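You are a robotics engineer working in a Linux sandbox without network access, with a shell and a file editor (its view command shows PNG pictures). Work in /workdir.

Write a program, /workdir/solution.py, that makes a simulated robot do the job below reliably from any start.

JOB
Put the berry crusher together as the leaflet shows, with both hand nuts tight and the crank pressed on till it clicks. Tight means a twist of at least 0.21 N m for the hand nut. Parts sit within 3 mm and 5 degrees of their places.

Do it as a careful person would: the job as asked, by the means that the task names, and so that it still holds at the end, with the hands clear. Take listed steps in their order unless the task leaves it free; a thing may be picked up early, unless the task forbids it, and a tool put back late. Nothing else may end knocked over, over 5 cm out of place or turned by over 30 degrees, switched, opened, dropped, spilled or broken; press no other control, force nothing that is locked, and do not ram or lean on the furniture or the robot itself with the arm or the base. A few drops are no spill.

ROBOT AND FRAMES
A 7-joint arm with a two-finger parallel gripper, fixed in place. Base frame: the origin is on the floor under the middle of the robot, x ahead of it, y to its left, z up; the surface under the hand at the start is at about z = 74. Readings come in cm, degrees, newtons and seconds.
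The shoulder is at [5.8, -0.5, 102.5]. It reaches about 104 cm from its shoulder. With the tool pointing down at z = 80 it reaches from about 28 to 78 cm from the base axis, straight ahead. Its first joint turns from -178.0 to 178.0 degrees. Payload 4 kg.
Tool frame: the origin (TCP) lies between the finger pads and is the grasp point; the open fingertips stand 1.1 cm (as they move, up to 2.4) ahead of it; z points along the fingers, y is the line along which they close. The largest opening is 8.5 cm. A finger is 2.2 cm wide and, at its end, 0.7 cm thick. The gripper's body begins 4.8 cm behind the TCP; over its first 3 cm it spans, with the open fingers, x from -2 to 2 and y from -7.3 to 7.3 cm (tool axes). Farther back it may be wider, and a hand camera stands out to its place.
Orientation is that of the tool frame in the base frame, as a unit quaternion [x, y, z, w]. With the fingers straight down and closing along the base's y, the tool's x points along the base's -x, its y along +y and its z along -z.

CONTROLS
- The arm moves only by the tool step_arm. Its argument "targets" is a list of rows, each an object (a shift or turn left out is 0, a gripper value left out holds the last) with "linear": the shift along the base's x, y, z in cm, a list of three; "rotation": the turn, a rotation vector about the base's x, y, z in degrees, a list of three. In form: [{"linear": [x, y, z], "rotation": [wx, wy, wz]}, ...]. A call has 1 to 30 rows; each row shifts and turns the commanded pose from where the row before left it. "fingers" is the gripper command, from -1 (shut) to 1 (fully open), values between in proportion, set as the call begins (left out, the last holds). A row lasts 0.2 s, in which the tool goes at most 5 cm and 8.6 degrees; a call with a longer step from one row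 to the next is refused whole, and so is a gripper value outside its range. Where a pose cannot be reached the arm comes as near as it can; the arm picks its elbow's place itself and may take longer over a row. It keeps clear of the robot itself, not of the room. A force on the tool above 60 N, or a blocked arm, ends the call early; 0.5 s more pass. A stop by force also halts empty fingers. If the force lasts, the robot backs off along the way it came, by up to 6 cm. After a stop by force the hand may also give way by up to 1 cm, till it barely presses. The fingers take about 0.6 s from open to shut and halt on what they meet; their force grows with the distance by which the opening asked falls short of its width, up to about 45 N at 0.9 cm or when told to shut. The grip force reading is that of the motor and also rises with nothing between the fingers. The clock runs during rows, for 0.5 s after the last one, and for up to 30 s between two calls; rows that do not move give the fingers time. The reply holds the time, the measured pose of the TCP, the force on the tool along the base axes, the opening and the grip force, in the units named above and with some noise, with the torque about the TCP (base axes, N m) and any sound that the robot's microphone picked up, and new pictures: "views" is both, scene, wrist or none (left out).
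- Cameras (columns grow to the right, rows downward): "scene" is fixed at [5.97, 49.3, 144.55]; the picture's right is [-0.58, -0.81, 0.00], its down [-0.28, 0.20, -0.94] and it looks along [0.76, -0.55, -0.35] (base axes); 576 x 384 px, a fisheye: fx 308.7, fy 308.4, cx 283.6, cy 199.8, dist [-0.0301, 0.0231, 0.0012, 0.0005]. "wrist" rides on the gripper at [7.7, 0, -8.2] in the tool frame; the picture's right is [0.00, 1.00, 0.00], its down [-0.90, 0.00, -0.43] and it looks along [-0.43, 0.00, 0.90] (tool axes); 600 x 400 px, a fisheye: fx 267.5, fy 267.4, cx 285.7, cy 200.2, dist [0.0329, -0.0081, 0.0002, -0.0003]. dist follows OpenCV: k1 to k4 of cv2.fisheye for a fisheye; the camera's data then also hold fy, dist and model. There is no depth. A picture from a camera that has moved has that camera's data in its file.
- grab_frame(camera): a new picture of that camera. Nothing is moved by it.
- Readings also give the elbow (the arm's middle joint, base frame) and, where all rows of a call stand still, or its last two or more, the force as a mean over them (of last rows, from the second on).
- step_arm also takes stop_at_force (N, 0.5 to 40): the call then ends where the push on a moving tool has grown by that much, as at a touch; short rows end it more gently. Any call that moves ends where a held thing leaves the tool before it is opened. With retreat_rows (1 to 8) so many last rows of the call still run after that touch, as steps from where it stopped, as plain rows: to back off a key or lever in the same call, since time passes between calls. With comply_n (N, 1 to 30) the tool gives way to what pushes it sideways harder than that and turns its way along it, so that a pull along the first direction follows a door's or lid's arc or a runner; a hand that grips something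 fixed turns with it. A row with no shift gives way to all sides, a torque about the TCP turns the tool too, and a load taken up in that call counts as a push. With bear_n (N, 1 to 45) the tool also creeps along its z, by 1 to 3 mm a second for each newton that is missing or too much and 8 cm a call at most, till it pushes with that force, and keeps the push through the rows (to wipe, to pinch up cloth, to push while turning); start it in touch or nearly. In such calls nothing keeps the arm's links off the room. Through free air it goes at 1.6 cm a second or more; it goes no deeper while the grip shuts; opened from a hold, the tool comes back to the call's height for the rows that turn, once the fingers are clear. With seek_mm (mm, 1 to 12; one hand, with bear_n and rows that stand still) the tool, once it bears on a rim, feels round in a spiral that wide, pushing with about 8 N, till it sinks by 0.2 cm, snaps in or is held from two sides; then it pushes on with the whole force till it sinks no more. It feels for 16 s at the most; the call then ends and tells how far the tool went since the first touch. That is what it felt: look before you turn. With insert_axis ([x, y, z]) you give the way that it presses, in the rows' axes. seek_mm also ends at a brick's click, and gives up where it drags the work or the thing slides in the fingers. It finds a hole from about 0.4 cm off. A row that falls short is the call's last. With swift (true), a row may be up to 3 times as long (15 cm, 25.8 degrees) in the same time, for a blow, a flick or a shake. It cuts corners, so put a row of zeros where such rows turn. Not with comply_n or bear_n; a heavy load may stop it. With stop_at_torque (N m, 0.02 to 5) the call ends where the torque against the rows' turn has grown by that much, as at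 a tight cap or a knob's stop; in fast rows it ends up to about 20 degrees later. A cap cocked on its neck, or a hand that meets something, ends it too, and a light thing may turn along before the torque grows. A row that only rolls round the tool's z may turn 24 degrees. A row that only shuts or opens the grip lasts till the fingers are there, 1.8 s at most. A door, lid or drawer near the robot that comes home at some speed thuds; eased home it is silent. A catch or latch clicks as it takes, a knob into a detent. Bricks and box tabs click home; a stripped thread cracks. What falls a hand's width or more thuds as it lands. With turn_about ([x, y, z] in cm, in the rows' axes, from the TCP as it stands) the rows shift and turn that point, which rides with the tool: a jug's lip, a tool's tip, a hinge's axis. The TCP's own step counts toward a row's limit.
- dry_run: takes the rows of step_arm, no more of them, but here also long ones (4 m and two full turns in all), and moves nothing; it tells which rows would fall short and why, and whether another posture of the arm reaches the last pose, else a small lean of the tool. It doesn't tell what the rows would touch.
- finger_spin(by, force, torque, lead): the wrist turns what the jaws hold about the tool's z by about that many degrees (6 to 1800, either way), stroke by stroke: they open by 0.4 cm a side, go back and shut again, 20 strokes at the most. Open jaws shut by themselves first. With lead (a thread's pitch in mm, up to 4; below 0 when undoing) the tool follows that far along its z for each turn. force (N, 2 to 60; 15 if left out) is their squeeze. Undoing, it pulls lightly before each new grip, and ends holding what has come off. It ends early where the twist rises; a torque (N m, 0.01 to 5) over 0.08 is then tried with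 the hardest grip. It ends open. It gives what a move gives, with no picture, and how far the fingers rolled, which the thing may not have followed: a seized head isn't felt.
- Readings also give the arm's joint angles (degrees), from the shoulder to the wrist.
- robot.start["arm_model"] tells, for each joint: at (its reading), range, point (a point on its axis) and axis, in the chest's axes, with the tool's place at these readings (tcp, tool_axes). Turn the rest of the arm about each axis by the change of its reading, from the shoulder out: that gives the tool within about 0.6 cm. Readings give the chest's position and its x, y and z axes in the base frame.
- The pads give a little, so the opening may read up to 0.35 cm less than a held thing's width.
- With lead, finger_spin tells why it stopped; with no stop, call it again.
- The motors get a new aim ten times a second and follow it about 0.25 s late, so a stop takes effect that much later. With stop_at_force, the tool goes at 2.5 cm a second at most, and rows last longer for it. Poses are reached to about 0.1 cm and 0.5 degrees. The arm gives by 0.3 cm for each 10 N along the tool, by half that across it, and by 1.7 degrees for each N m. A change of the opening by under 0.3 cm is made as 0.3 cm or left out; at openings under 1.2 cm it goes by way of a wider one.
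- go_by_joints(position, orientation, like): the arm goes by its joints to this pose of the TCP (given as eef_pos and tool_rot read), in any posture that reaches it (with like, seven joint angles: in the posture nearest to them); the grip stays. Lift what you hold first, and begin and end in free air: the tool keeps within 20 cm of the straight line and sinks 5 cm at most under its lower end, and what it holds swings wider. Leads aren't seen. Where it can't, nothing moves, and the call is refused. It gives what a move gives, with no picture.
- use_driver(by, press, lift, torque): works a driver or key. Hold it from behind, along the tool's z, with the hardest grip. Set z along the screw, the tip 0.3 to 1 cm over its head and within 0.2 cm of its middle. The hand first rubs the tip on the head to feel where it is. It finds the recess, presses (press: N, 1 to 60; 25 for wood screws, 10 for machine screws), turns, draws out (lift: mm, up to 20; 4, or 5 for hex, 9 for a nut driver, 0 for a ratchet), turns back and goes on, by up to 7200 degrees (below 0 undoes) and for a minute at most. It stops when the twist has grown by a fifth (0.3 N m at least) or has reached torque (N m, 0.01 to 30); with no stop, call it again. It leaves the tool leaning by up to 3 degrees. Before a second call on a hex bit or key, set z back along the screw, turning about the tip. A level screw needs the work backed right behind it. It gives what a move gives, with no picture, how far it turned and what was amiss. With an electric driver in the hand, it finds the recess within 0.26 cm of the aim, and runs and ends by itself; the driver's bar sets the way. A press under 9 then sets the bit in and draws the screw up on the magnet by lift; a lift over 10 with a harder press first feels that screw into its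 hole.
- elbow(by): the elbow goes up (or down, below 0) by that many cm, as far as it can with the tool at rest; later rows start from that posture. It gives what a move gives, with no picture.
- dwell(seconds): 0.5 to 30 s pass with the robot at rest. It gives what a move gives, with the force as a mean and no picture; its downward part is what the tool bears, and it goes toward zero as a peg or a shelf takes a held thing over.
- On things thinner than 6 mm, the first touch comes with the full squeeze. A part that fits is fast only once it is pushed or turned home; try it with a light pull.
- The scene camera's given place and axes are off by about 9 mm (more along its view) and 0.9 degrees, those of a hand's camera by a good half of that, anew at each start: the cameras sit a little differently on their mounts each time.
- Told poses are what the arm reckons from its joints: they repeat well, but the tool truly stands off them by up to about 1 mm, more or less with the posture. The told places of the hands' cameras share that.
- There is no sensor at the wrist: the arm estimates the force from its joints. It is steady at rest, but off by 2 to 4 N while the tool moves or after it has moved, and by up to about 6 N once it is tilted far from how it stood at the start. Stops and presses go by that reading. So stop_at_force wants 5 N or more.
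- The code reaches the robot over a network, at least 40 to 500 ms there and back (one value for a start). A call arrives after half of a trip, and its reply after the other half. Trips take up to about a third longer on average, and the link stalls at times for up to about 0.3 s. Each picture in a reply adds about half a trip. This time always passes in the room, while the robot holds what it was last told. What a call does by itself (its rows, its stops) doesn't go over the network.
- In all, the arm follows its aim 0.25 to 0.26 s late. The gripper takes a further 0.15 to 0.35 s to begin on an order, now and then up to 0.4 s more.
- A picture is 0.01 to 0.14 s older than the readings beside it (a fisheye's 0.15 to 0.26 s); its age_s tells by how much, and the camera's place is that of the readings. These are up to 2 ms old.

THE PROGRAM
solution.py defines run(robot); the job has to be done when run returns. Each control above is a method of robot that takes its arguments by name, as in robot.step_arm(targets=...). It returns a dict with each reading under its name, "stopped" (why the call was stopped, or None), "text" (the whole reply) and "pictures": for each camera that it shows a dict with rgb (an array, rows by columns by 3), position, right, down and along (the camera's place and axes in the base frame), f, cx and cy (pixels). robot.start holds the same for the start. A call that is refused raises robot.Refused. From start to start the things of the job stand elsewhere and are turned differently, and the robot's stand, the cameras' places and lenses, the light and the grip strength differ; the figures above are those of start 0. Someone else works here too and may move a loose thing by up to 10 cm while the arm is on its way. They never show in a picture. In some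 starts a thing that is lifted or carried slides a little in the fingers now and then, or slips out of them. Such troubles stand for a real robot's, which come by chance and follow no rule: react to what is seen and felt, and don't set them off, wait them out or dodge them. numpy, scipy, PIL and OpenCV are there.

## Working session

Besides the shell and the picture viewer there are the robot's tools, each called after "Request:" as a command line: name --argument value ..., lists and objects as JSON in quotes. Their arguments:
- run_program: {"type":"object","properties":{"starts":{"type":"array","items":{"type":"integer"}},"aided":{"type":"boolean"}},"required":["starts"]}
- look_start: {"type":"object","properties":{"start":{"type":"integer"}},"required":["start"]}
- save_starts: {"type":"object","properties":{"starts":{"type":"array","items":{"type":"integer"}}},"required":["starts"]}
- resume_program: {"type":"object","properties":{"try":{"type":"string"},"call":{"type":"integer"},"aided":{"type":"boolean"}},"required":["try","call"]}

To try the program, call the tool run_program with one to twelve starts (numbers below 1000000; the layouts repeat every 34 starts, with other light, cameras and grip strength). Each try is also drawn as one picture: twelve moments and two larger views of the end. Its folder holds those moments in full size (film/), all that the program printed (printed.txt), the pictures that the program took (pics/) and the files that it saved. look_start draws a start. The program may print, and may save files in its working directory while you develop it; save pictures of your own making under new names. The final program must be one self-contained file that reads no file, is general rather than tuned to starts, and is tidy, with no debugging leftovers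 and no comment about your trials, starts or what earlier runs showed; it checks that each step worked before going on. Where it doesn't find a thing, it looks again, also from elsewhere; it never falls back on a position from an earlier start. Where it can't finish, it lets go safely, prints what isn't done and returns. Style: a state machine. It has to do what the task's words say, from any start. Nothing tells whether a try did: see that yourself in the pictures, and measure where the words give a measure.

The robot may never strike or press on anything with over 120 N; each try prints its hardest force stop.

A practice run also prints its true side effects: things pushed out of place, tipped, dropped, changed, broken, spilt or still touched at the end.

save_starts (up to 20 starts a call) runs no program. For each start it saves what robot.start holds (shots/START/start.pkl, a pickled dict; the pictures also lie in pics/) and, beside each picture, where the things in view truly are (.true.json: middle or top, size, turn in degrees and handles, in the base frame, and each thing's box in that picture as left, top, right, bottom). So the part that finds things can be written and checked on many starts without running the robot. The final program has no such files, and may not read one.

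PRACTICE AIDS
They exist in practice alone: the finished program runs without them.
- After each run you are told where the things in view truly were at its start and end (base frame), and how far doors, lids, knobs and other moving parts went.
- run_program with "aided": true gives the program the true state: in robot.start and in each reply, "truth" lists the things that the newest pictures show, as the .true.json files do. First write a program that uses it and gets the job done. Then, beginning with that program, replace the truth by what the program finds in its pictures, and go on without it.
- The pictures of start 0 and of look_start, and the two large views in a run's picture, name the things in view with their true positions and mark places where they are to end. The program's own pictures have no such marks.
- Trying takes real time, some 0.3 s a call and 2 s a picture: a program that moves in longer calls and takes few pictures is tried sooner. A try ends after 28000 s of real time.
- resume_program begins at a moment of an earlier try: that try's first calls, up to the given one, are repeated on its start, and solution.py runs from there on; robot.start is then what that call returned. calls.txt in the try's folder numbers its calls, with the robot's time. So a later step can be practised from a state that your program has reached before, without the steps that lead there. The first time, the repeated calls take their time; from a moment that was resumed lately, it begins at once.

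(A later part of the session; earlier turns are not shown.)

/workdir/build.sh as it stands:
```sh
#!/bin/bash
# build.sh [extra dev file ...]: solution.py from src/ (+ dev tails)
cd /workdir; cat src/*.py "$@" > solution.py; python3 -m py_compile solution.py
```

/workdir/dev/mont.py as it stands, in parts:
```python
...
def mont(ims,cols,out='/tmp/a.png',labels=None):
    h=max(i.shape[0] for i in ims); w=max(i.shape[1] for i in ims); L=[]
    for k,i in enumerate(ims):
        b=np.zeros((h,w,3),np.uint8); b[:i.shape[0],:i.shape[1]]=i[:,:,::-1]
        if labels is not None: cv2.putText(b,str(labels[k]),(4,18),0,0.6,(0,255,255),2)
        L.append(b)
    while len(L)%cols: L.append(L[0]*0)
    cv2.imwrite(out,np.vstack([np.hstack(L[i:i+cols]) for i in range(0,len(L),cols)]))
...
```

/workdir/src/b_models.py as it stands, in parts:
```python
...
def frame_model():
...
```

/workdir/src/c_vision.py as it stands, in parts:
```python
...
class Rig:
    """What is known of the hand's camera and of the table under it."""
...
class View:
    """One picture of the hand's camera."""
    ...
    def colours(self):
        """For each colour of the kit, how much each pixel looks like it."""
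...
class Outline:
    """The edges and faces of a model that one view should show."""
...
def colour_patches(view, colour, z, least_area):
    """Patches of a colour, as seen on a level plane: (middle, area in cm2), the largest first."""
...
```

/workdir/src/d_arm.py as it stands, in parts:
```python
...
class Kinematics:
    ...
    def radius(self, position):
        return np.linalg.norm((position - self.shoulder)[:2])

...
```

```bash
cd /workdir && cat src/d_arm.py && cat dev/t_survey.py && cat dev/lib.py dev/mont.py
```

```text
# ----------------------------------------------------------------------- arm

DOWN = np.diag([1.0, -1.0, -1.0])


def pointing_down(position, heading, pitch=0.0):
    """A tool pose with the camera toward heading; pitch swings the fingers away from the camera's side."""
    return pose(position, rot(Z * heading) @ rot(Y * pitch) @ DOWN)


class Kinematics:
    """The arm's joints, to tell beforehand which poses it reaches with its elbow up."""
    STRETCH = 71.8

    def __init__(self, start):
        model = start['arm_model']
        chest = pose(start['chest position'], np.array(start['chest axes'], float).T)
        self.zero, self.limits = np.array(model['at']), np.array(model['range'])
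        self.points, self.axes = apply(chest, model['point']), unit(np.array(model['axis']) @ chest[:3, :3].T)
        self.tool = chest @ pose(model['tcp'], Rotation.from_matrix(np.array(model['tool_axes']).T).as_matrix())
        self.shoulder = np.array([*self.points[0, :2], self.points[1, 2]])
        self.hand_length = (self.tool[:3, 3] - self.points[5]) @ self.tool[:3, 2]

    def forward(self, joints):
        turns = rot(self.axes * (joints - self.zero)[:, None])
        T, points, axes = np.eye(4), [], []
        for point, axis, turn in zip(self.points, self.axes, turns):
            points.append(apply(T, point))
            axes.append(T[:3, :3] @ axis)
            T = T @ pose(point - turn @ point, turn)
        T = T @ self.tool
        axes = np.array(axes)
        return T, np.hstack([np.radians(np.cross(axes, T[:3, 3] - np.array(points))), axes]).T

    def azimuth(self, position):
        return bearing_of(position - self.shoulder)

    def radius(self, position):
        return np.linalg.norm((position - self.shoulder)[:2])

    def stretch(self, T):
        return np.linalg.norm(T[:3, 3] - self.hand_length * T[:3, 2] - self.shoulder)

    def joints(self, T):
        """The joint angles for a pose, or None where one would come near its end."""
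        if self.stretch(T) > self.STRETCH + 0.5:
            return None
        azimuth = self.azimuth(T[:3, 3])
        q = np.array([azimuth, 45, 0, 75, 0, 60, wrap(yaw_of(T) - azimuth)], float)
        free = [0, 1, 3, 4, 5, 6]
        for _ in range(25):
            now, slopes = self.forward(q)
            error = np.r_[T[:3, 3] - now[:3, 3], rotvec(T[:3, :3] @ now[:3, :3].T)]
            if np.abs(error).max() < 0.05:
                q[6] = wrap(q[6])
                room = np.minimum(q - self.limits[:, 0], self.limits[:, 1] - q)
                return q if (room > [10, 10, 10, 6, 100, 5, 14]).all() and q[5] > 12 else None
            step = np.linalg.lstsq(slopes[:, free], error, rcond=None)[0]
            q[free] += step * min(1.0, 25 / np.abs(step).max())
        return None

    def leaned_to_reach(self, T):
        """The pose, with the fingers swung outward as far as it takes to reach it."""
        axis = rot(Z * self.azimuth(T[:3, 3])) @ -Y
        for lean in np.arange(0, 45, 0.5):
            leaned = pose(T[:3, 3], rot(axis * lean) @ T[:3, :3])
            if self.stretch(leaned) <= self.STRETCH:
                break
        return leaned

    def _polar(self, T):
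        p, azimuth = T[:3, 3], self.azimuth(T[:3, 3])
        swing = np.cross(-Z, T[:3, 2])
        swing = unit(swing) * math.degrees(math.acos(min(1.0, -T[2, 2])))
        heading = yaw_of(rot(-swing) @ T[:3, :3])
        return np.r_[self.radius(p), azimuth, p[2], wrap(heading - azimuth), (rot(-Z * azimuth) @ swing)[:2]]

    def _pose(self, polar):
        radius, azimuth, z, roll, *swing = polar
        outward = rot(Z * azimuth)
        position = np.r_[(self.shoulder + radius * outward[:, 0])[:2], z]
        return pose(position, outward @ rot([*swing, 0]) @ rot(Z * roll) @ DOWN)

    def route(self, start, goal, height, inner=60.0):
        """Poses that go up to a height, round the shoulder at no more than the inner radius, and down."""
        a, b = self._polar(start), self._polar(goal)
        top_a, top_b = a.copy(), b.copy()
        top_a[2], top_b[2] = max(a[2], height), max(b[2], height)
        in_a, in_b = top_a.copy(), top_b.copy()
        if abs(a[1] - b[1]) > 12 or abs(a[3] - b[3]) > 45:
            in_a[0], in_b[0] = min(a[0], inner), min(b[0], inner)
        corners, poses = [a, top_a, in_a, in_b, top_b, b], []
        for p, q in zip(corners, corners[1:]):
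            change = np.abs(q - p)
            count = math.ceil(max(math.hypot(change[0], change[2], math.radians(change[1]) * max(p[0], q[0])) / 3.5,
                                  (change[1] + change[3]) / 7.5, change[4:].max() / 4) - 1e-3)
            poses += [self.leaned_to_reach(self._pose(p + (q - p) * (k + 1) / count)) for k in range(count)]
        return poses[:-1] + [goal]


class Blocked(Exception):
    """A move through free air met something or fell short."""


class Arm:
    """Moves and readings. The tool's pose is kept in line with the camera's told place."""

    def __init__(self, robot):
        self.robot, self.kinematics = robot, Kinematics(robot.start)
        self.correction, self.heard = np.zeros(6), ''
        self._note(robot.start)
        self.rig = Rig(robot.start['pictures']['wrist'], self.tool)
        self.aim = self.tool

    def _note(self, reply):
        self.reply, self.width = reply, reply['width']
        self.reading = pose(reply['eef_pos'], Rotation.from_quat(reply['tool_rot']).as_matrix())
        self.force = np.array(reply.get('mean force', reply['wrist_force']), float)
        self.heard += ' '.join(line for line in reply['text'].lower().splitlines() if 'click' in line or 'crack' in line)
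        return reply

    @property
    def tool(self):
        return nudged(self.reading, self.correction)

    def call(self, control, **arguments):
        """A control that moves the arm in its own way."""
        reply = self._note(getattr(self.robot, control)(**arguments))
        self.aim = self.tool
        return reply

    def look(self):
        """A picture, once the arm has come to rest."""
        reply = self._note(self.robot.step_arm(targets=[{}], views='wrist'))
        view = View(self.rig, reply['pictures']['wrist'], self.width)
        self.correction = np.r_[view.tool[:3, 3] - self.reading[:3, 3],
                                rotvec(view.tool[:3, :3] @ self.reading[:3, :3].T)]
        self.aim = self.tool
        return view

    def follow(self, poses, pace=4.5, **options):
        """Go through the poses, by at most pace cm a row. Gives the reason if the robot stopped."""
        rows, last = [], self.aim
        for T in poses:
            shift, turn = T[:3, 3] - last[:3, 3], rotvec(T[:3, :3] @ last[:3, :3].T)
            count = max(1, math.ceil(max(np.linalg.norm(shift) / pace, np.linalg.norm(turn) / 8.4) - 1e-6))
            rows += [{'linear': (shift / count).tolist(), 'rotation': (turn / count).tolist()}] * count
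            last = T
        for k in range(0, len(rows), 30):
            reply = self._note(self.robot.step_arm(targets=rows[k:k + 30], **options))
            why = reply['stopped'] or ('out of reach' if 'out of reach' in reply['text'] else None)
            if why:
                self.aim = self.tool
                return why
        self.aim = last
        return None

    def move(self, *poses, pace=4.5):
        """A move through free air."""
        self.aim = self.tool
        why = self.follow(poses, pace)
        distance, angle = apart(self.tool, poses[-1])
        if distance > 1.0 or angle > 4:
            raise Blocked(why or 'the arm fell short')

    def settle(self, T):
        """Make up what the last move left short of T."""
        for _ in range(2):
            distance, angle = apart(self.tool, T)
            if distance > 0.025 or angle > 0.25:
                self.move(T, pace=1.0)

    def shifted(self, shift):
        return pose(self.aim[:3, 3] + shift, self.aim[:3, :3])

    def raise_elbow(self):
        if abs(self.reply['joint angles'][2]) > 20:
            self.call('elbow', by=15)

    def fingers(self, width):
        command = float(np.clip(2 * width / FULL_OPENING - 1, -1, 1))
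        self._note(self.robot.step_arm(targets=[{}], fingers=command))


def run(robot):
    import pickle,time
    arm=Arm(robot); K=arm.kinematics; rig=arm.rig; FR=frame_model(); log=[]
    def look(name):
        v=arm.look(); log.append((name,arm.reply['pictures']['wrist'],arm.width,arm.reading)); return v
    def go(T,h=0):
        arm.move(*K.route(arm.tool,T,h)); arm.raise_elbow()
    v0=View(rig,robot.start['pictures']['wrist'],arm.width); log.append(('start',robot.start['pictures']['wrist'],arm.width,arm.reading))
    p=colour_patches(v0,'green',80,20); print(p[:3])
    c=p[0][0] if p else np.array([55.,0,80]); az=K.azimuth(c)
    T=pointing_down(K.shoulder*[1,1,0]+rot(Z*az)@[min(K.radius(c),58)-6,0,106],az,-12)
    arm.call('go_by_joints',position=T[:3,3].tolist(),orientation=Rotation.from_matrix(T[:3,:3]).as_quat().tolist(),like=K.joints(T).tolist())
    v=look('over'); t0=time.time()
    find_pads([v0,v]); c=colour_patches(v,'green',80,20)[0][0]; c[2]=74
    m=np.argwhere(v.colours['green']>0.5)[:,::-1]; P=v.on_level(m,80); P=P[np.linalg.norm((P-c)[:,:2],axis=1)<22]; c[:2]=(np.percentile(P,3,axis=0)+np.percentile(P,97,axis=0))[:2]/2
    res=search([v],FR,[pose(c,az+y) for y in np.arange(-60,61,3)],level_grid(4,0.4))
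    F=refine([v],FR,res[0][1],(2,2,1,.1,.1,10),reaches=(6,5,4,3,2)); print('frame',F[:3,3].round(2),yaw_of(F),res[0][0],agreement([v],FR,F),time.time()-t0)
    views=[v]
    for h,pt,d in ((-100,10,23),(-40,-15,22),(15,8,22),(100,10,23),(60,-20,22)):
        R=pointing_down([0,0,0],yaw_of(F)+h,pt); cam=R@rig.camera
        T=pose(apply(F,[0,0,11.5])-cam[:3,2]*d-cam[:3,3],R[:3,:3])
        if K.joints(T) is None: print('unreach',h); T=K.leaned_to_reach(T)
        go(T); views.append(look('cal'))
    t0=time.time(); F=calibrate(views,FR,F); d=inv(rig.told)@rig.camera
    print('frame',F[:3,3].round(3),round(yaw_of(F),2),agreement(views,FR,F),'mount',d[:3,3].round(3),rotvec(d).round(2),time.time()-t0)
    for x,y in ((4,34),(-16,28),(-18,0),(-16,-32),(4,-38),(6,-14),(6,12)):
        p=apply(F,[x,y,31]); az=K.azimuth(p); r=min(max(K.radius(p),34),62)
        T=K.leaned_to_reach(pointing_down(K.shoulder*[1,1,0]+rot(Z*az)@[r,0,p[2]],yaw_of(F),-14))
        if K.joints(T) is None: print('unreach',x,y); continue
        go(T); look('survey')
    print(arm.reply['joint angles'])
    pickle.dump(dict(log=log,F=F,camera=rig.camera,told=rig.told),open('survey.pkl','wb'))
import glob,pickle,sys,json,time
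sys.path.insert(0,'/workdir/dev')
for _f in sorted(glob.glob('/workdir/src/*.py')): exec(compile(open(_f).read(),_f,'exec'))
from mont import *
np.set_printoptions(suppress=True,precision=3,linewidth=180)
import cv2,numpy as np
def mont(ims,cols,out='/tmp/a.png',labels=None):
    h=max(i.shape[0] for i in ims); w=max(i.shape[1] for i in ims); L=[]
    for k,i in enumerate(ims):
        b=np.zeros((h,w,3),np.uint8); b[:i.shape[0],:i.shape[1]]=i[:,:,::-1]
        if labels is not None: cv2.putText(b,str(labels[k]),(4,18),0,0.6,(0,255,255),2)
        L.append(b)
    while len(L)%cols: L.append(L[0]*0)
    cv2.imwrite(out,np.vstack([np.hstack(L[i:i+cols]) for i in range(0,len(L),cols)]))
def crop(im,cx,cy,w,h,s,g=1.0):
    M=np.array([[s,0,-(cx-w/2)*s],[0,s,-(cy-h/2)*s]],float)
    o=cv2.warpAffine(im,M,(int(w*s),int(h*s)),flags=cv2.INTER_CUBIC)
    return (255*(o/255.)**g).astype(np.uint8)
```

View /workdir/start0/pics/000_scene.png

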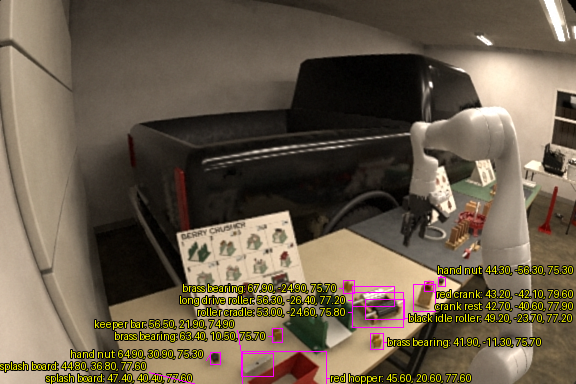

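```bash
cd /workdir/dev && cat > /tmp/t1.py <<'E'
exec(open('/workdir/dev/lib.py').read())
ims=[];lab=[]
for s in range(0,12):
    st=pickle.load(open(f'/workdir/shots/{s}/start.pkl','rb'))
    ims.append(np.asarray(st['pictures']['wrist']['rgb'])); lab.append(s)
mont(ims,3,labels=lab)
E
python3 /tmp/t1.py; ls ../shots/0 ../shots/0/pics; python3 -c "
import json;d=json.load(open('/workdir/shots/0/pics/000_scene.true.json'));print(json.dumps(d)[:3000])"
```

```text
../shots/0:
pics
start.pkl

../shots/0/pics:
000_scene.json
000_scene.png
000_scene.true.json
000_wrist.json
000_wrist.png
000_wrist.true.json
{"time_s": 0.0, "things": [{"name": "brass bearing", "centre": [63.4, 10.5, 75.7], "size": [2.0, 3.1, 3.4], "yaw": 72.0, "tilt": 0, "foot_top_z": [74.0, 77.4], "box": [272, 328, 282, 342]}, {"name": "brass bearing", "centre": [67.9, -24.9, 75.7], "size": [2.0, 3.1, 3.4], "yaw": 83.0, "tilt": 0, "foot_top_z": [74.0, 77.4], "box": [343, 280, 354, 293]}, {"name": "brass bearing", "centre": [41.9, -11.3, 75.7], "size": [2.0, 3.1, 3.4], "yaw": -123.0, "tilt": 0, "foot_top_z": [74.0, 77.4], "box": [370, 333, 383, 349]}, {"name": "splash board", "centre": [47.4, 40.4, 77.6], "size": [10.4, 0.5, 5.6], "yaw": -36.0, "tilt": 0, "foot_top_z": [74.8, 80.3], "box": [199, 388, 222, 436]}, {"name": "splash board", "centre": [44.8, 36.8, 77.6], "size": [10.4, 0.5, 5.6], "yaw": -36.0, "tilt": 0, "foot_top_z": [74.8, 80.3], "box": [221, 390, 238, 437]}, {"name": "long drive roller", "centre": [56.3, -26.4, 77.2], "size": [4.4, 4.4, 18.4], "yaw": -14.0, "tilt": 90, "foot_top_z": [74.7, 79.7], "box": [352, 286, 394, 306]}, {"name": "black idle roller", "centre": [49.2, -23.7, 77.2], "size": [4.4, 4.4, 16.4], "yaw": -14.0, "tilt": 90, "foot_top_z": [74.7, 79.7], "box": [365, 299, 404, 319]},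 {"name": "keeper bar", "centre": [70.0, -15.5, 74.9], "size": [1.8, 9.2, 1.9], "yaw": 179.0, "tilt": 0, "foot_top_z": [74.0, 75.9]}, {"name": "keeper bar", "centre": [56.5, 21.9, 74.9], "size": [1.8, 9.2, 1.9], "yaw": -174.0, "tilt": 0, "foot_top_z": [74.0, 75.9], "box": [241, 353, 273, 376]}, {"name": "red hopper", "centre": [45.6, 20.6, 77.6], "size": [12.8, 17.0, 7.2], "yaw": 4.0, "tilt": 0, "foot_top_z": [74.0, 81.2], "box": [242, 351, 326, 420]}, {"name": "hand nut", "centre": [44.3, -56.3, 75.3], "size": [2.6, 2.7, 2.7], "yaw": 10.0, "tilt": 0, "foot_top_z": [74.0, 76.7], "box": [438, 277, 445, 286]}, {"name": "hand nut", "centre": [64.9, 30.9, 75.3], "size": [2.6, 2.7, 2.7], "yaw": -14.0, "tilt": 0, "foot_top_z": [74.0, 76.7], "box": [210, 352, 220, 364]}, {"name": "red crank", "centre": [43.2, -42.1, 79.6], "size": [8.0, 2.6, 6.8], "yaw": -72.0, "tilt": 90, "foot_top_z": [75.6, 83.6], "box": [424, 281, 433, 291]}, {"name": "roller cradle", "centre": [53.0, -24.6, 75.8], "size": [12.4, 12.4, 3.6], "yaw": -104.0, "tilt": 0, "foot_top_z": [74.0, 77.6], "box": [352, 292, 403, 327]}, {"name": "crank rest", "centre": [42.7, -40.6, 77.9], "size": [6.0, 6.0, 7.8], "yaw": -72.0, "tilt": 0, "foot_top_z": [74.0, 81.8], "box": [413, 284, 435, 311]}]}
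```

View /tmp/a.png

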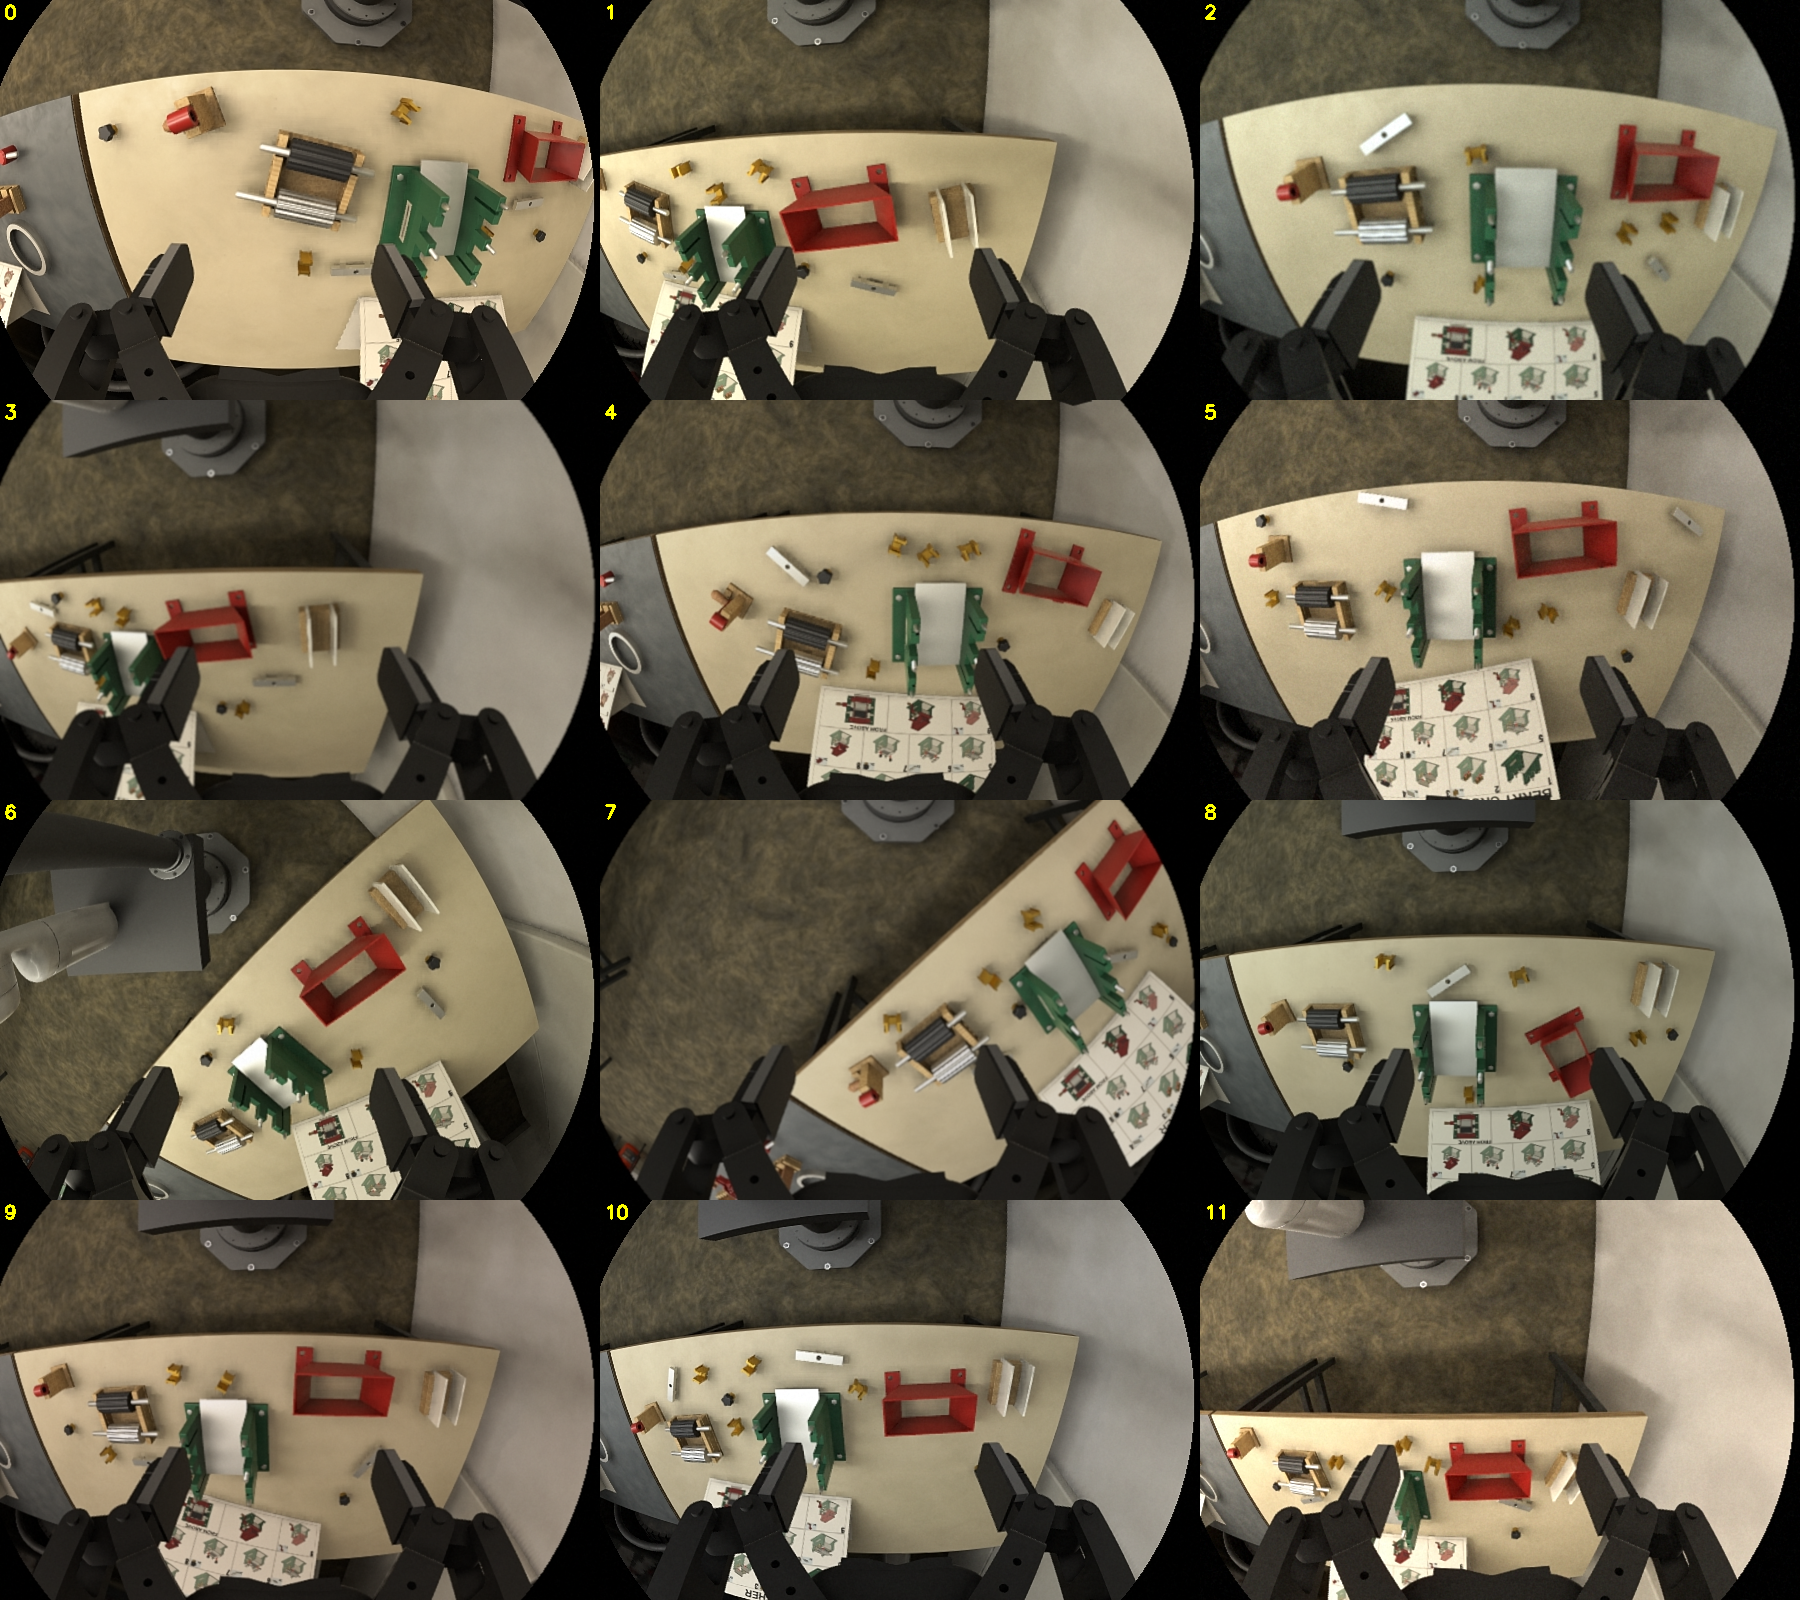

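```bash
cd /workdir && python3 - <<'E'
s=open('dev/t_survey.py').read()
s=s.replace("p=colour_patches(v0,'green',80,20); print(p[:3])","p=[q for q in colour_patches(v0,'green',80,20) if 25<K.radius(q[0])<82]; print(p[:3])")
s=s.replace("c=colour_patches(v,'green',80,20)[0][0]; c[2]=74","c=[q for q in colour_patches(v,'green',80,20) if 25<K.radius(q[0])<82][0][0]; c[2]=74")
open('dev/t_survey.py','w').write(s)
E
./build.sh dev/t_survey.py
```

```text
(no output)
```

Request:
run_program --starts '[0,2,6,11]'

```text
start 0: the program ran to its end; ended at 64 s after 30 calls; force stops 0; side effects: none; picture: runs/009_start0/film.png
truly, at the start (base frame, cm): brass bearing middle [63.4, 10.5, 75.7], turned 72.0 degrees; brass bearing middle [67.9, -24.9, 75.7], turned 83.0 degrees; brass bearing middle [41.9, -11.3, 75.7], turned -123.0 degrees; splash board middle [47.4, 40.4, 77.6], turned -36.0 degrees; splash board middle [44.8, 36.8, 77.6], turned -36.0 degrees; long drive roller middle [56.3, -26.4, 77.2], turned -14.0 degrees; black idle roller middle [49.2, -23.7, 77.2], turned -14.0 degrees; keeper bar middle [70.0, -15.5, 74.9], turned 179.0 degrees; keeper bar middle [56.5, 21.9, 74.9], turned -174.0 degrees; red hopper middle [45.6, 20.6, 77.6], turned 4.0 degrees; hand nut middle [44.3, -56.3, 75.3], turned 10.0 degrees; hand nut middle [64.9, 30.9, 75.3], turned -14.0 degrees; red crank middle [43.2, -42.1, 79.6], turned -72.0 degrees; roller cradle middle [53.0, -24.6, 75.8], turned -104.0 degrees; crank rest middle [42.7, -40.6, 77.9], turned -72.0 degrees
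truly, at the end (base frame, cm): brass bearing middle [72.1, -2.8, 75.7], turned 60.0 degrees; brass bearing middle [63.4, 10.5, 75.7], turned 72.0 degrees; brass bearing middle [67.9, -24.9, 75.7], turned 83.0 degrees; brass bearing middle [41.9, -11.3, 75.7], turned -123.0 degrees; splash board middle [47.4, 40.4, 77.6], turned -36.0 degrees; splash board middle [44.8, 36.8, 77.6], turned -36.0 degrees; long drive roller middle [56.3, -26.4, 77.2], turned -14.0 degrees; black idle roller middle [49.2, -23.7, 77.2], turned -14.0 degrees; keeper bar middle [70.0, -15.5, 74.9], turned 179.0 degrees; keeper bar middle [56.5, 21.9, 74.9], turned -174.0 degrees; red hopper middle [45.6, 20.6, 77.6], turned 4.0 degrees; hand nut middle [44.3, -56.3, 75.3], turned 10.0 degrees; hand nut middle [64.9, 30.9, 75.3], turned -14.0 degrees; red crank middle [43.2, -42.1, 79.6], turned -72.0 degrees; leaflet middle [90.4, 6.3, 87.3], turned -98.0 degrees
[(array([58.49642124,  3.04730206, 80.        ]), np.float64(133.64109028093233)), (array([56.12906988, -9.76240118, 80.        ]), np.float64(117.61317860557087))]
frame [58.89 -3.03 73.86] 0.1996874037613835 1.005143927065785 (np.float64(0.9405698276561639), np.float64(0.7935293912887573), np.float64(1.0)) 6.204720497131348
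frame [59.04  -3.055 74.001] 0.09 (np.float64(0.9318488573933522), np.float64(0.7619786045579505), np.float64(1.0)) mount [ 0.229  0.249 -0.186] [ 0.27 -0.12  0.01] 0.6382222175598145
[20.6, 30.5, 19.8, 67.3, -9.5, 69.9, -2.4]

start 2: the program ran to its end; ended at 59 s after 29 calls; force stops 0; side effects: none; picture: runs/009_start2/film.png
truly, at the start (base frame, cm): brass bearing middle [58.7, 20.7, 75.7], turned 97.0 degrees; brass bearing middle [60.7, 11.6, 75.7], turned -104.0 degrees; brass bearing middle [72.4, -14.4, 75.7], turned 155.0 degrees; brass bearing middle [47.0, -15.4, 75.7], turned 10.0 degrees; splash board middle [55.1, 34.8, 77.6], turned 7.0 degrees; splash board middle [55.6, 30.5, 77.6], turned 7.0 degrees; long drive roller middle [59.5, -31.5, 77.2], turned 4.0 degrees; black idle roller middle [51.9, -31.0, 77.2], turned 4.0 degrees; keeper bar middle [43.8, -29.0, 74.9], turned -150.0 degrees; keeper bar middle [70.5, 23.2, 74.9], turned 139.0 degrees; red hopper middle [47.8, 15.0, 77.6], turned 2.0 degrees; hand nut middle [71.6, -33.0, 75.3], turned 113.0 degrees; hand nut middle [76.2, 0.7, 75.3], turned 108.0 degrees; red crank middle [50.3, -46.2, 79.6], turned -86.0 degrees; roller cradle middle [55.7, -30.8, 75.8], turned -86.0 degrees; crank rest middle [50.2, -44.6, 77.9], turned -86.0 degrees
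truly, at the end (base frame, cm): brass bearing middle [58.7, 20.7, 75.7], turned 97.0 degrees; brass bearing middle [60.7, 11.6, 75.7], turned -104.0 degrees; brass bearing middle [72.4, -14.4, 75.7], turned 155.0 degrees; brass bearing middle [47.0, -15.4, 75.7], turned 10.0 degrees; splash board middle [55.1, 34.8, 77.6], turned 7.0 degrees; splash board middle [55.6, 30.5, 77.6], turned 7.0 degrees; long drive roller middle [59.5, -31.5, 77.2], turned 4.0 degrees; black idle roller middle [51.9, -31.0, 77.2], turned 4.0 degrees; keeper bar middle [43.8, -29.0, 74.9], turned -150.0 degrees; keeper bar middle [70.5, 23.2, 74.9], turned 139.0 degrees; red hopper middle [47.8, 15.0, 77.6], turned 2.0 degrees; hand nut middle [71.6, -33.0, 75.3], turned 113.0 degrees; hand nut middle [76.2, 0.7, 75.3], turned 108.0 degrees; red crank middle [50.3, -46.2, 79.6], turned -86.0 degrees; leaflet middle [94.3, -9.1, 87.3], turned -94.0 degrees; board stand middle [55.3, 32.6, 75.2], turned -83.0 degrees
[(array([58.34097822, -1.87480241, 80.        ]), np.float64(69.37854979233616)), (array([ 55.46267178, -14.57145081,  80.        ]), np.float64(51.11235042588517))]
frame [58.5  -8.13 74.03] -0.554854330403195 0.9987678786858638 (np.float64(0.9564811698017786), np.float64(0.7871094346046448), np.float64(1.0)) 6.43787693977356
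frame [58.889 -8.044 74.035] -0.14 (np.float64(0.8816952712027131), np.float64(0.830165766691031), np.float64(1.0)) mount [0.114 0.022 1.667] [ 0.51  0.05 -0.52] 0.7621455192565918
[12.0, 29.3, 13.7, 68.8, -7.1, 68.6, 0.7]

start 6: the program ran to its end; ended at 57 s after 30 calls; force stops 0; side effects: none; picture: runs/009_start6/film.png
truly, at the start (base frame, cm): brass bearing middle [56.1, 37.1, 75.7], turned -131.0 degrees; brass bearing middle [35.9, 52.7, 75.7], turned -85.0 degrees; brass bearing middle [27.4, 25.6, 75.7], turned 177.0 degrees; brass bearing middle [63.2, -1.2, 75.7], turned 42.0 degrees; splash board middle [0.4, 58.9, 77.6], turned 47.0 degrees; splash board middle [3.6, 55.9, 77.6], turned 47.0 degrees; long drive roller middle [65.6, 21.3, 77.2], turned 36.0 degrees; black idle roller middle [58.9, 17.6, 77.2], turned 36.0 degrees; keeper bar middle [48.4, 0.9, 74.9], turned 44.0 degrees; keeper bar middle [22.9, 67.8, 74.9], turned 142.0 degrees; red hopper middle [16.1, 48.5, 77.6], turned 40.0 degrees; hand nut middle [36.1, 20.0, 75.3], turned -126.0 degrees; hand nut middle [13.7, 65.9, 75.3], turned 128.0 degrees; red crank middle [53.1, 6.2, 79.6], turned -25.0 degrees; board stand middle [2.0, 57.4, 75.2], turned -43.0 degrees
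truly, at the end (base frame, cm): brass bearing middle [56.1, 37.1, 75.7], turned -131.0 degrees; brass bearing middle [35.9, 52.7, 75.7], turned -85.0 degrees; brass bearing middle [27.4, 25.6, 75.7], turned 177.0 degrees; brass bearing middle [63.2, -1.2, 75.7], turned 42.0 degrees; splash board middle [0.4, 58.9, 77.6], turned 47.0 degrees; splash board middle [3.6, 55.9, 77.6], turned 47.0 degrees; long drive roller middle [65.6, 21.3, 77.2], turned 36.0 degrees; black idle roller middle [58.9, 17.6, 77.2], turned 36.0 degrees; keeper bar middle [48.4, 0.9, 74.9], turned 44.0 degrees; keeper bar middle [22.9, 67.8, 74.9], turned 142.0 degrees; red hopper middle [16.1, 48.5, 77.6], turned 40.0 degrees; hand nut middle [36.1, 20.0, 75.3], turned -126.0 degrees; hand nut middle [13.7, 65.9, 75.3], turned 128.0 degrees; red crank middle [53.1, 6.2, 79.6], turned -25.0 degrees; leaflet middle [57.5, 61.9, 87.3], turned -61.0 degrees
[(array([35.7976852 , 38.90108702, 80.        ]), np.float64(145.2803073914875)), (array([46.17059763, 30.39330887, 80.        ]), np.float64(113.9907846922454))]
frame [39.95 36.17 73.82] 44.99688263616857 1.0297340511525328 (np.float64(0.8976674934805826), np.float64(0.8265835642814636), np.float64(1.0)) 6.72653603553772
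frame [40.281 36.165 73.997] 44.89 (np.float64(0.9080340310268065), np.float64(0.8056114886651696), np.float64(1.0)) mount [ 0.395 -0.489  0.959] [0.35 0.56 0.15] 0.667123556137085
[66.3, 26.9, 10.5, 72.2, -1.7, 67.7, -12.1]

start 11: the program ran to its end; ended at 58 s after 27 calls; force stops 0; side effects: none; picture: runs/009_start11/film.png
truly, at the start (base frame, cm): brass bearing middle [58.1, -10.4, 75.7], turned -175.0 degrees; brass bearing middle [52.3, 7.7, 75.7], turned 32.0 degrees; brass bearing middle [57.6, 13.7, 75.7], turned 160.0 degrees; brass bearing middle [70.7, -10.7, 75.7], turned 51.0 degrees; splash board middle [61.1, 46.0, 77.6], turned -18.0 degrees; splash board middle [59.7, 41.8, 77.6], turned -18.0 degrees; long drive roller middle [66.5, -23.9, 77.2], turned 1.0 degrees; black idle roller middle [58.9, -23.1, 77.2], turned 1.0 degrees; keeper bar middle [73.2, -24.8, 74.9], turned 19.0 degrees; keeper bar middle [70.1, 32.4, 74.9], turned 153.0 degrees; red hopper middle [58.5, 25.8, 77.6], turned 2.0 degrees; hand nut middle [69.8, -36.7, 75.3], turned 50.0 degrees; hand nut middle [82.7, 33.3, 75.3], turned 14.0 degrees; red crank middle [53.5, -42.1, 79.6], turned -86.0 degrees
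truly, at the end (base frame, cm): brass bearing middle [58.1, -10.4, 75.7], turned -175.0 degrees; brass bearing middle [52.3, 7.7, 75.7], turned 32.0 degrees; brass bearing middle [57.6, 13.7, 75.7], turned 160.0 degrees; brass bearing middle [70.7, -10.7, 75.7], turned 51.0 degrees; splash board middle [61.1, 46.0, 77.6], turned -18.0 degrees; splash board middle [59.7, 41.8, 77.6], turned -18.0 degrees; long drive roller middle [66.5, -23.9, 77.2], turned 1.0 degrees; black idle roller middle [58.9, -23.1, 77.2], turned 1.0 degrees; keeper bar middle [73.2, -24.8, 74.9], turned 19.0 degrees; keeper bar middle [70.1, 32.4, 74.9], turned 153.0 degrees; red hopper middle [58.5, 25.8, 77.6], turned 2.0 degrees; hand nut middle [69.8, -36.7, 75.3], turned 50.0 degrees; hand nut middle [82.7, 33.3, 75.3], turned 14.0 degrees; red crank middle [53.5, -42.1, 79.6], turned -86.0 degrees; leaflet middle [95.6, -1.1, 87.3], turned -89.0 degrees; board stand middle [60.4, 43.9, 75.2], turned -108.0 degrees
[(array([64.17471837,  8.3927341 , 80.        ]), np.float64(93.20445443536337))]
frame [68.99  2.04 73.97] -0.007173597886635125 0.9355099783707188 (np.float64(0.9569569336293379), np.float64(0.7424461841583252), np.float64(1.0)) 6.987044811248779
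unreach 15
frame [68.95   1.857 73.969] -0.3 (np.float64(0.9186761437187843), np.float64(0.7237781802619578), np.float64(1.0)) mount [-0.039  0.22  -0.216] [-0.08  0.17  0.46] 0.6548707485198975
[19.4, 34.2, 13.6, 60.4, -5.7, 72.7, -8.1]
```

```bash
cd /workdir/dev && cat >> lib.py <<'E'
def load_survey(path):
    d=pickle.load(open(path+'/survey.pkl','rb'))
    rig=Rig.__new__(Rig); rig.told=d['told']; rig.camera=d['camera'].copy(); rig.table_z=74.; rig.table_colour=None
    views=[(n,View(rig,p,w)) for n,p,w,r in d['log']]
    return d,rig,views
def overlay(v,items,s=1,g=0.8):
    im=(255*(v.rgb/255.)**g).astype(np.uint8)
    if s!=1: im=cv2.resize(im,None,fx=s,fy=s,interpolation=cv2.INTER_CUBIC)
    for m,T,*o in items:
        ol=Outline(v,m,T,*o)
        for (u,w),out in zip(ol.uv,ol.outer): cv2.circle(im,(int(((u+.5)*s-.5)*16),int(((w+.5)*s-.5)*16)),8,(255,0,255) if out else (0,128,255),-1,cv2.LINE_AA,4)
    return im
def truth_of(s):
    th={}
    for c in ('scene','wrist'):
        for t in json.load(open(f'/workdir/shots/{s%34}/pics/000_{c}.true.json'))['things']: th[(t['name'],tuple(t['centre']))]=t
    return list(th.values())
E
cat > /tmp/t1.py <<'E'
exec(open('/workdir/dev/lib.py').read())
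d,rig,views=load_survey('/workdir/runs/009_start2')
FR=frame_model()
mont([overlay(v,[(FR,d['F'])]) for n,v in views[1:13]],3,labels=[n for n,v in views[1:13]])
E
python3 /tmp/t1.py; cat ../runs/009_start2/calls.txt | cut -c1-150
```

```text
1 8.4 s go_by_joints
2 9.2 s step_arm
3 16.1 s step_arm
4 16.9 s step_arm
5 19.1 s step_arm
6 19.9 s step_arm
7 22.1 s step_arm
8 22.9 s step_arm
9 26.0 s step_arm
10 27.4 s elbow
11 28.2 s step_arm
12 30.5 s step_arm
13 31.2 s step_arm
14 36.4 s step_arm
15 37.2 s step_arm
16 39.1 s step_arm
17 39.9 s step_arm
18 42.9 s step_arm
19 43.8 s elbow
20 44.6 s step_arm
21 47.4 s step_arm
22 49.2 s elbow
23 50.0 s step_arm
24 51.5 s step_arm
25 52.2 s step_arm
26 54.5 s step_arm
27 55.3 s step_arm
28 57.7 s step_arm
29 58.5 s step_arm
```

View /tmp/a.png

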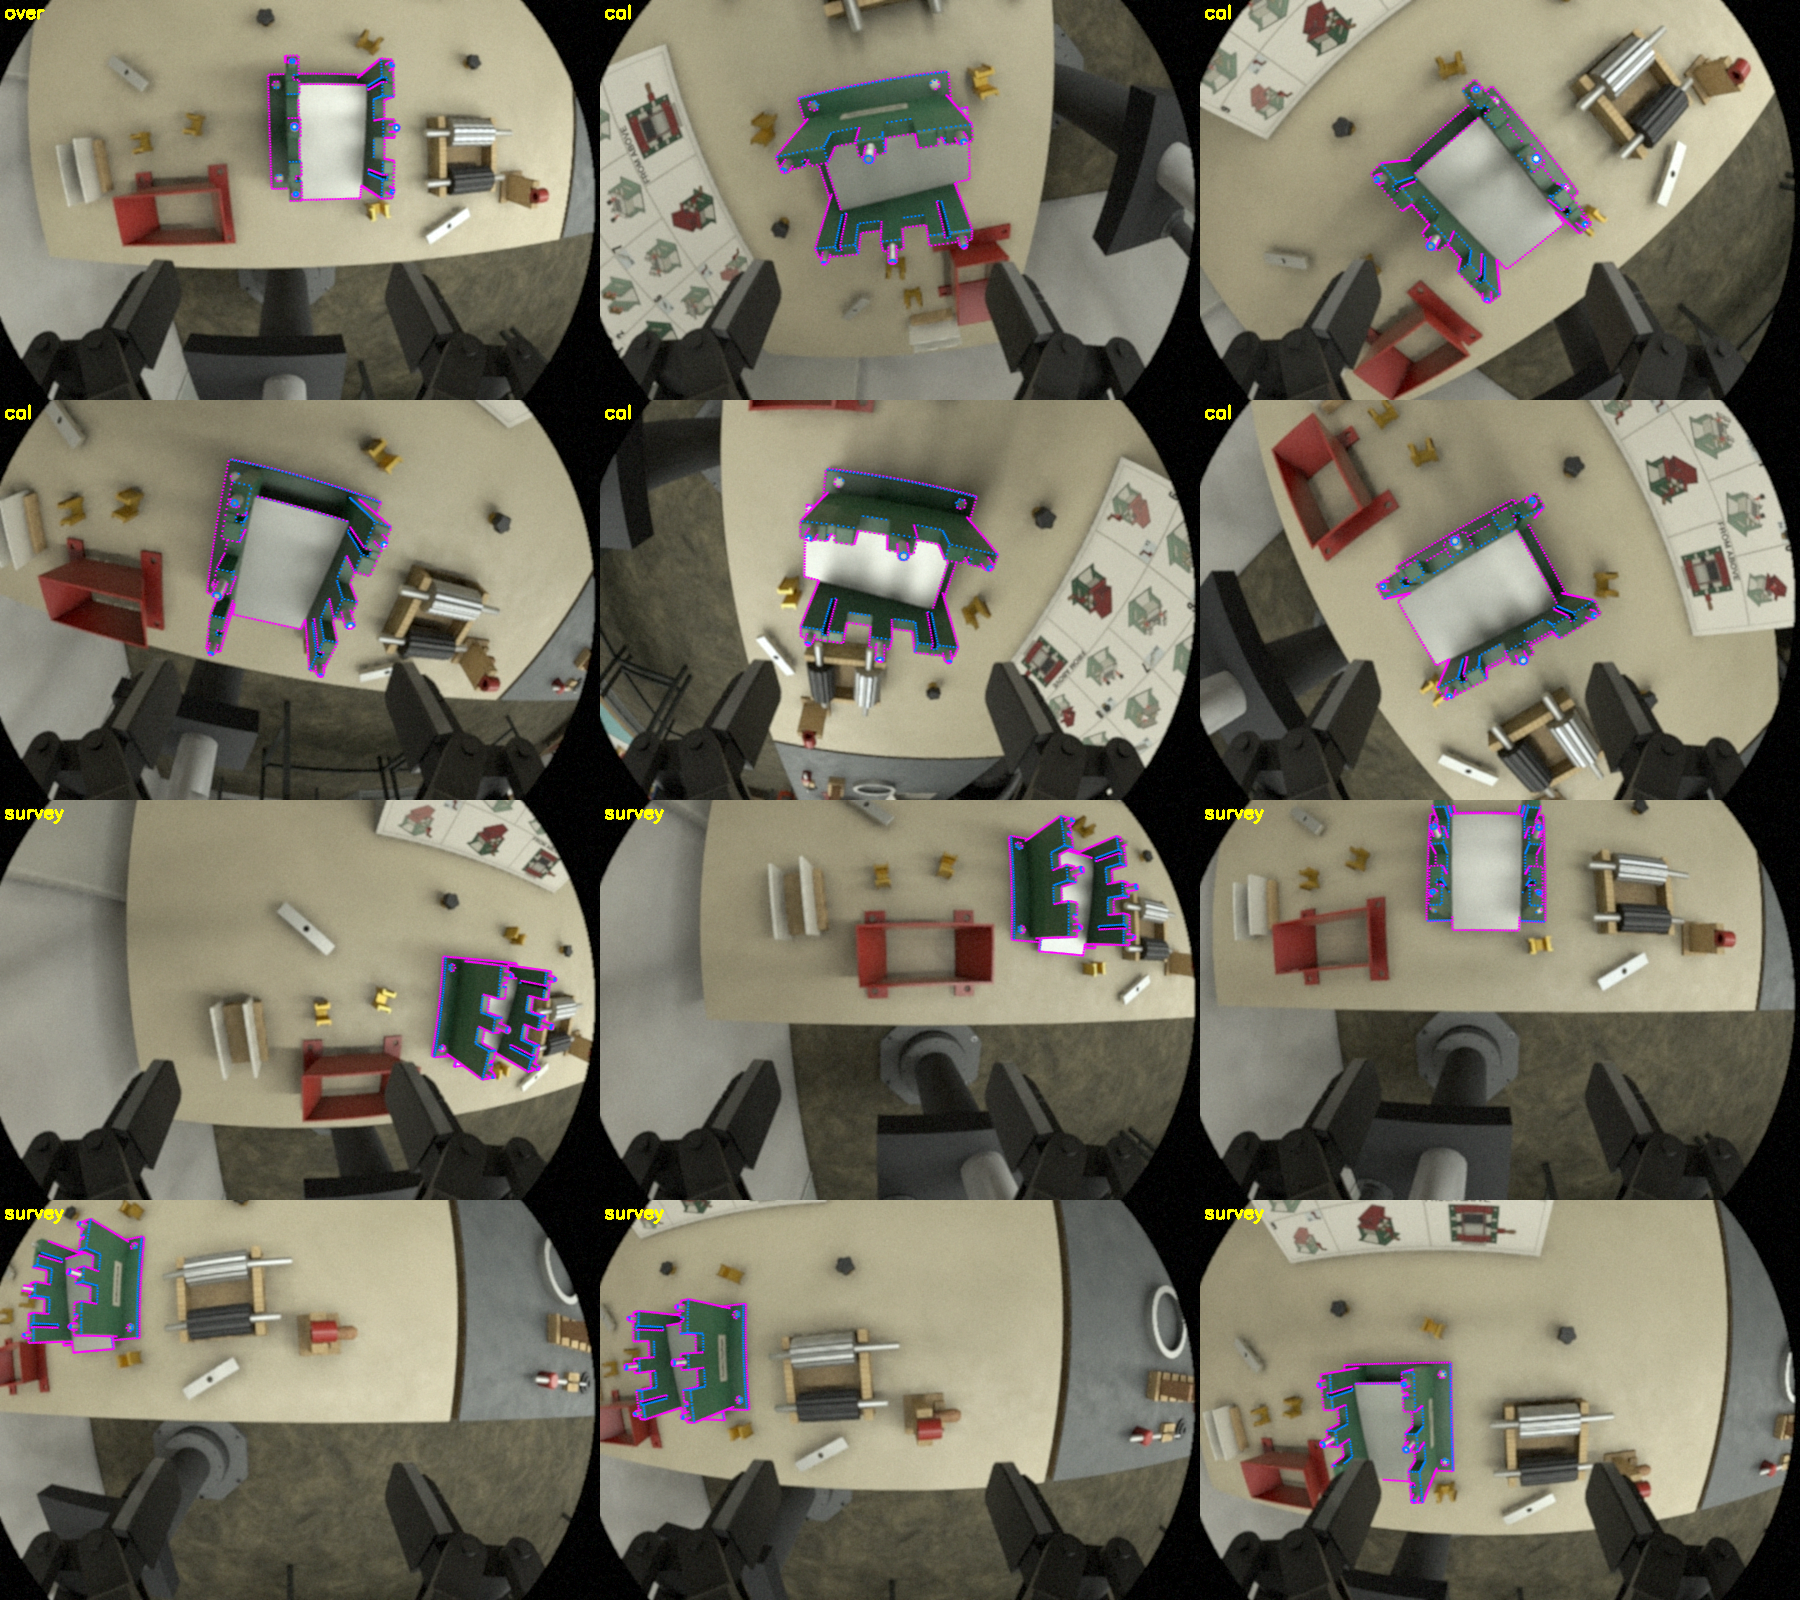

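```bash
cd /workdir && ls runs/009_start2 runs/009_start2/pics | head -40
cd dev; cat > /tmp/t1.py <<'E'
exec(open('/workdir/dev/lib.py').read())
pal={'green':(0,255,0),'red':(255,0,0),'brass':(255,255,0),'wood':(160,90,30),'black':(0,0,255),'steel':(0,255,255),'table':(90,90,90)}
def cmap(v):
    o=np.zeros(v.rgb.shape,np.float32)
    for c,p in pal.items(): o=np.where((v.colours[c]>0.5)[...,None]&((o.sum(2)==0)[...,None]),np.array(p,np.float32),o)
    return o.astype(np.uint8)
ims=[]
for s in (0,2,6,11):
    d,rig,views=load_survey(f'/workdir/runs/009_start{s}')
    rig.table_colour=views[1][1].table
    v=views[1][1]; ims+=[v.rgb,cmap(v)]
    v=views[7][1]; ims+=[v.rgb,cmap(v)]
mont(ims,4)
im=cv2.imread('/tmp/a.png'); cv2.imwrite('/tmp/a.png',cv2.resize(im,None,fx=.8,fy=.8,interpolation=cv2.INTER_AREA))
E
python3 /tmp/t1.py
```

```text
runs/009_start2:
calls.txt
film
film.png
pics
printed.txt
solution.py
survey.pkl

runs/009_start2/pics:
000_scene.json
000_scene.png
000_wrist.json
000_wrist.png
003_wrist.json
003_wrist.png
006_wrist.json
006_wrist.png
008_wrist.json
008_wrist.png
011_wrist.json
011_wrist.png
015_wrist.json
015_wrist.png
017_wrist.json
017_wrist.png
020_wrist.json
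020_wrist.png
022_wrist.json
022_wrist.png
026_wrist.json
026_wrist.png
030_wrist.json
030_wrist.png
032_wrist.json
032_wrist.png
035_wrist.json
035_wrist.png
037_wrist.json
037_wrist.png
```

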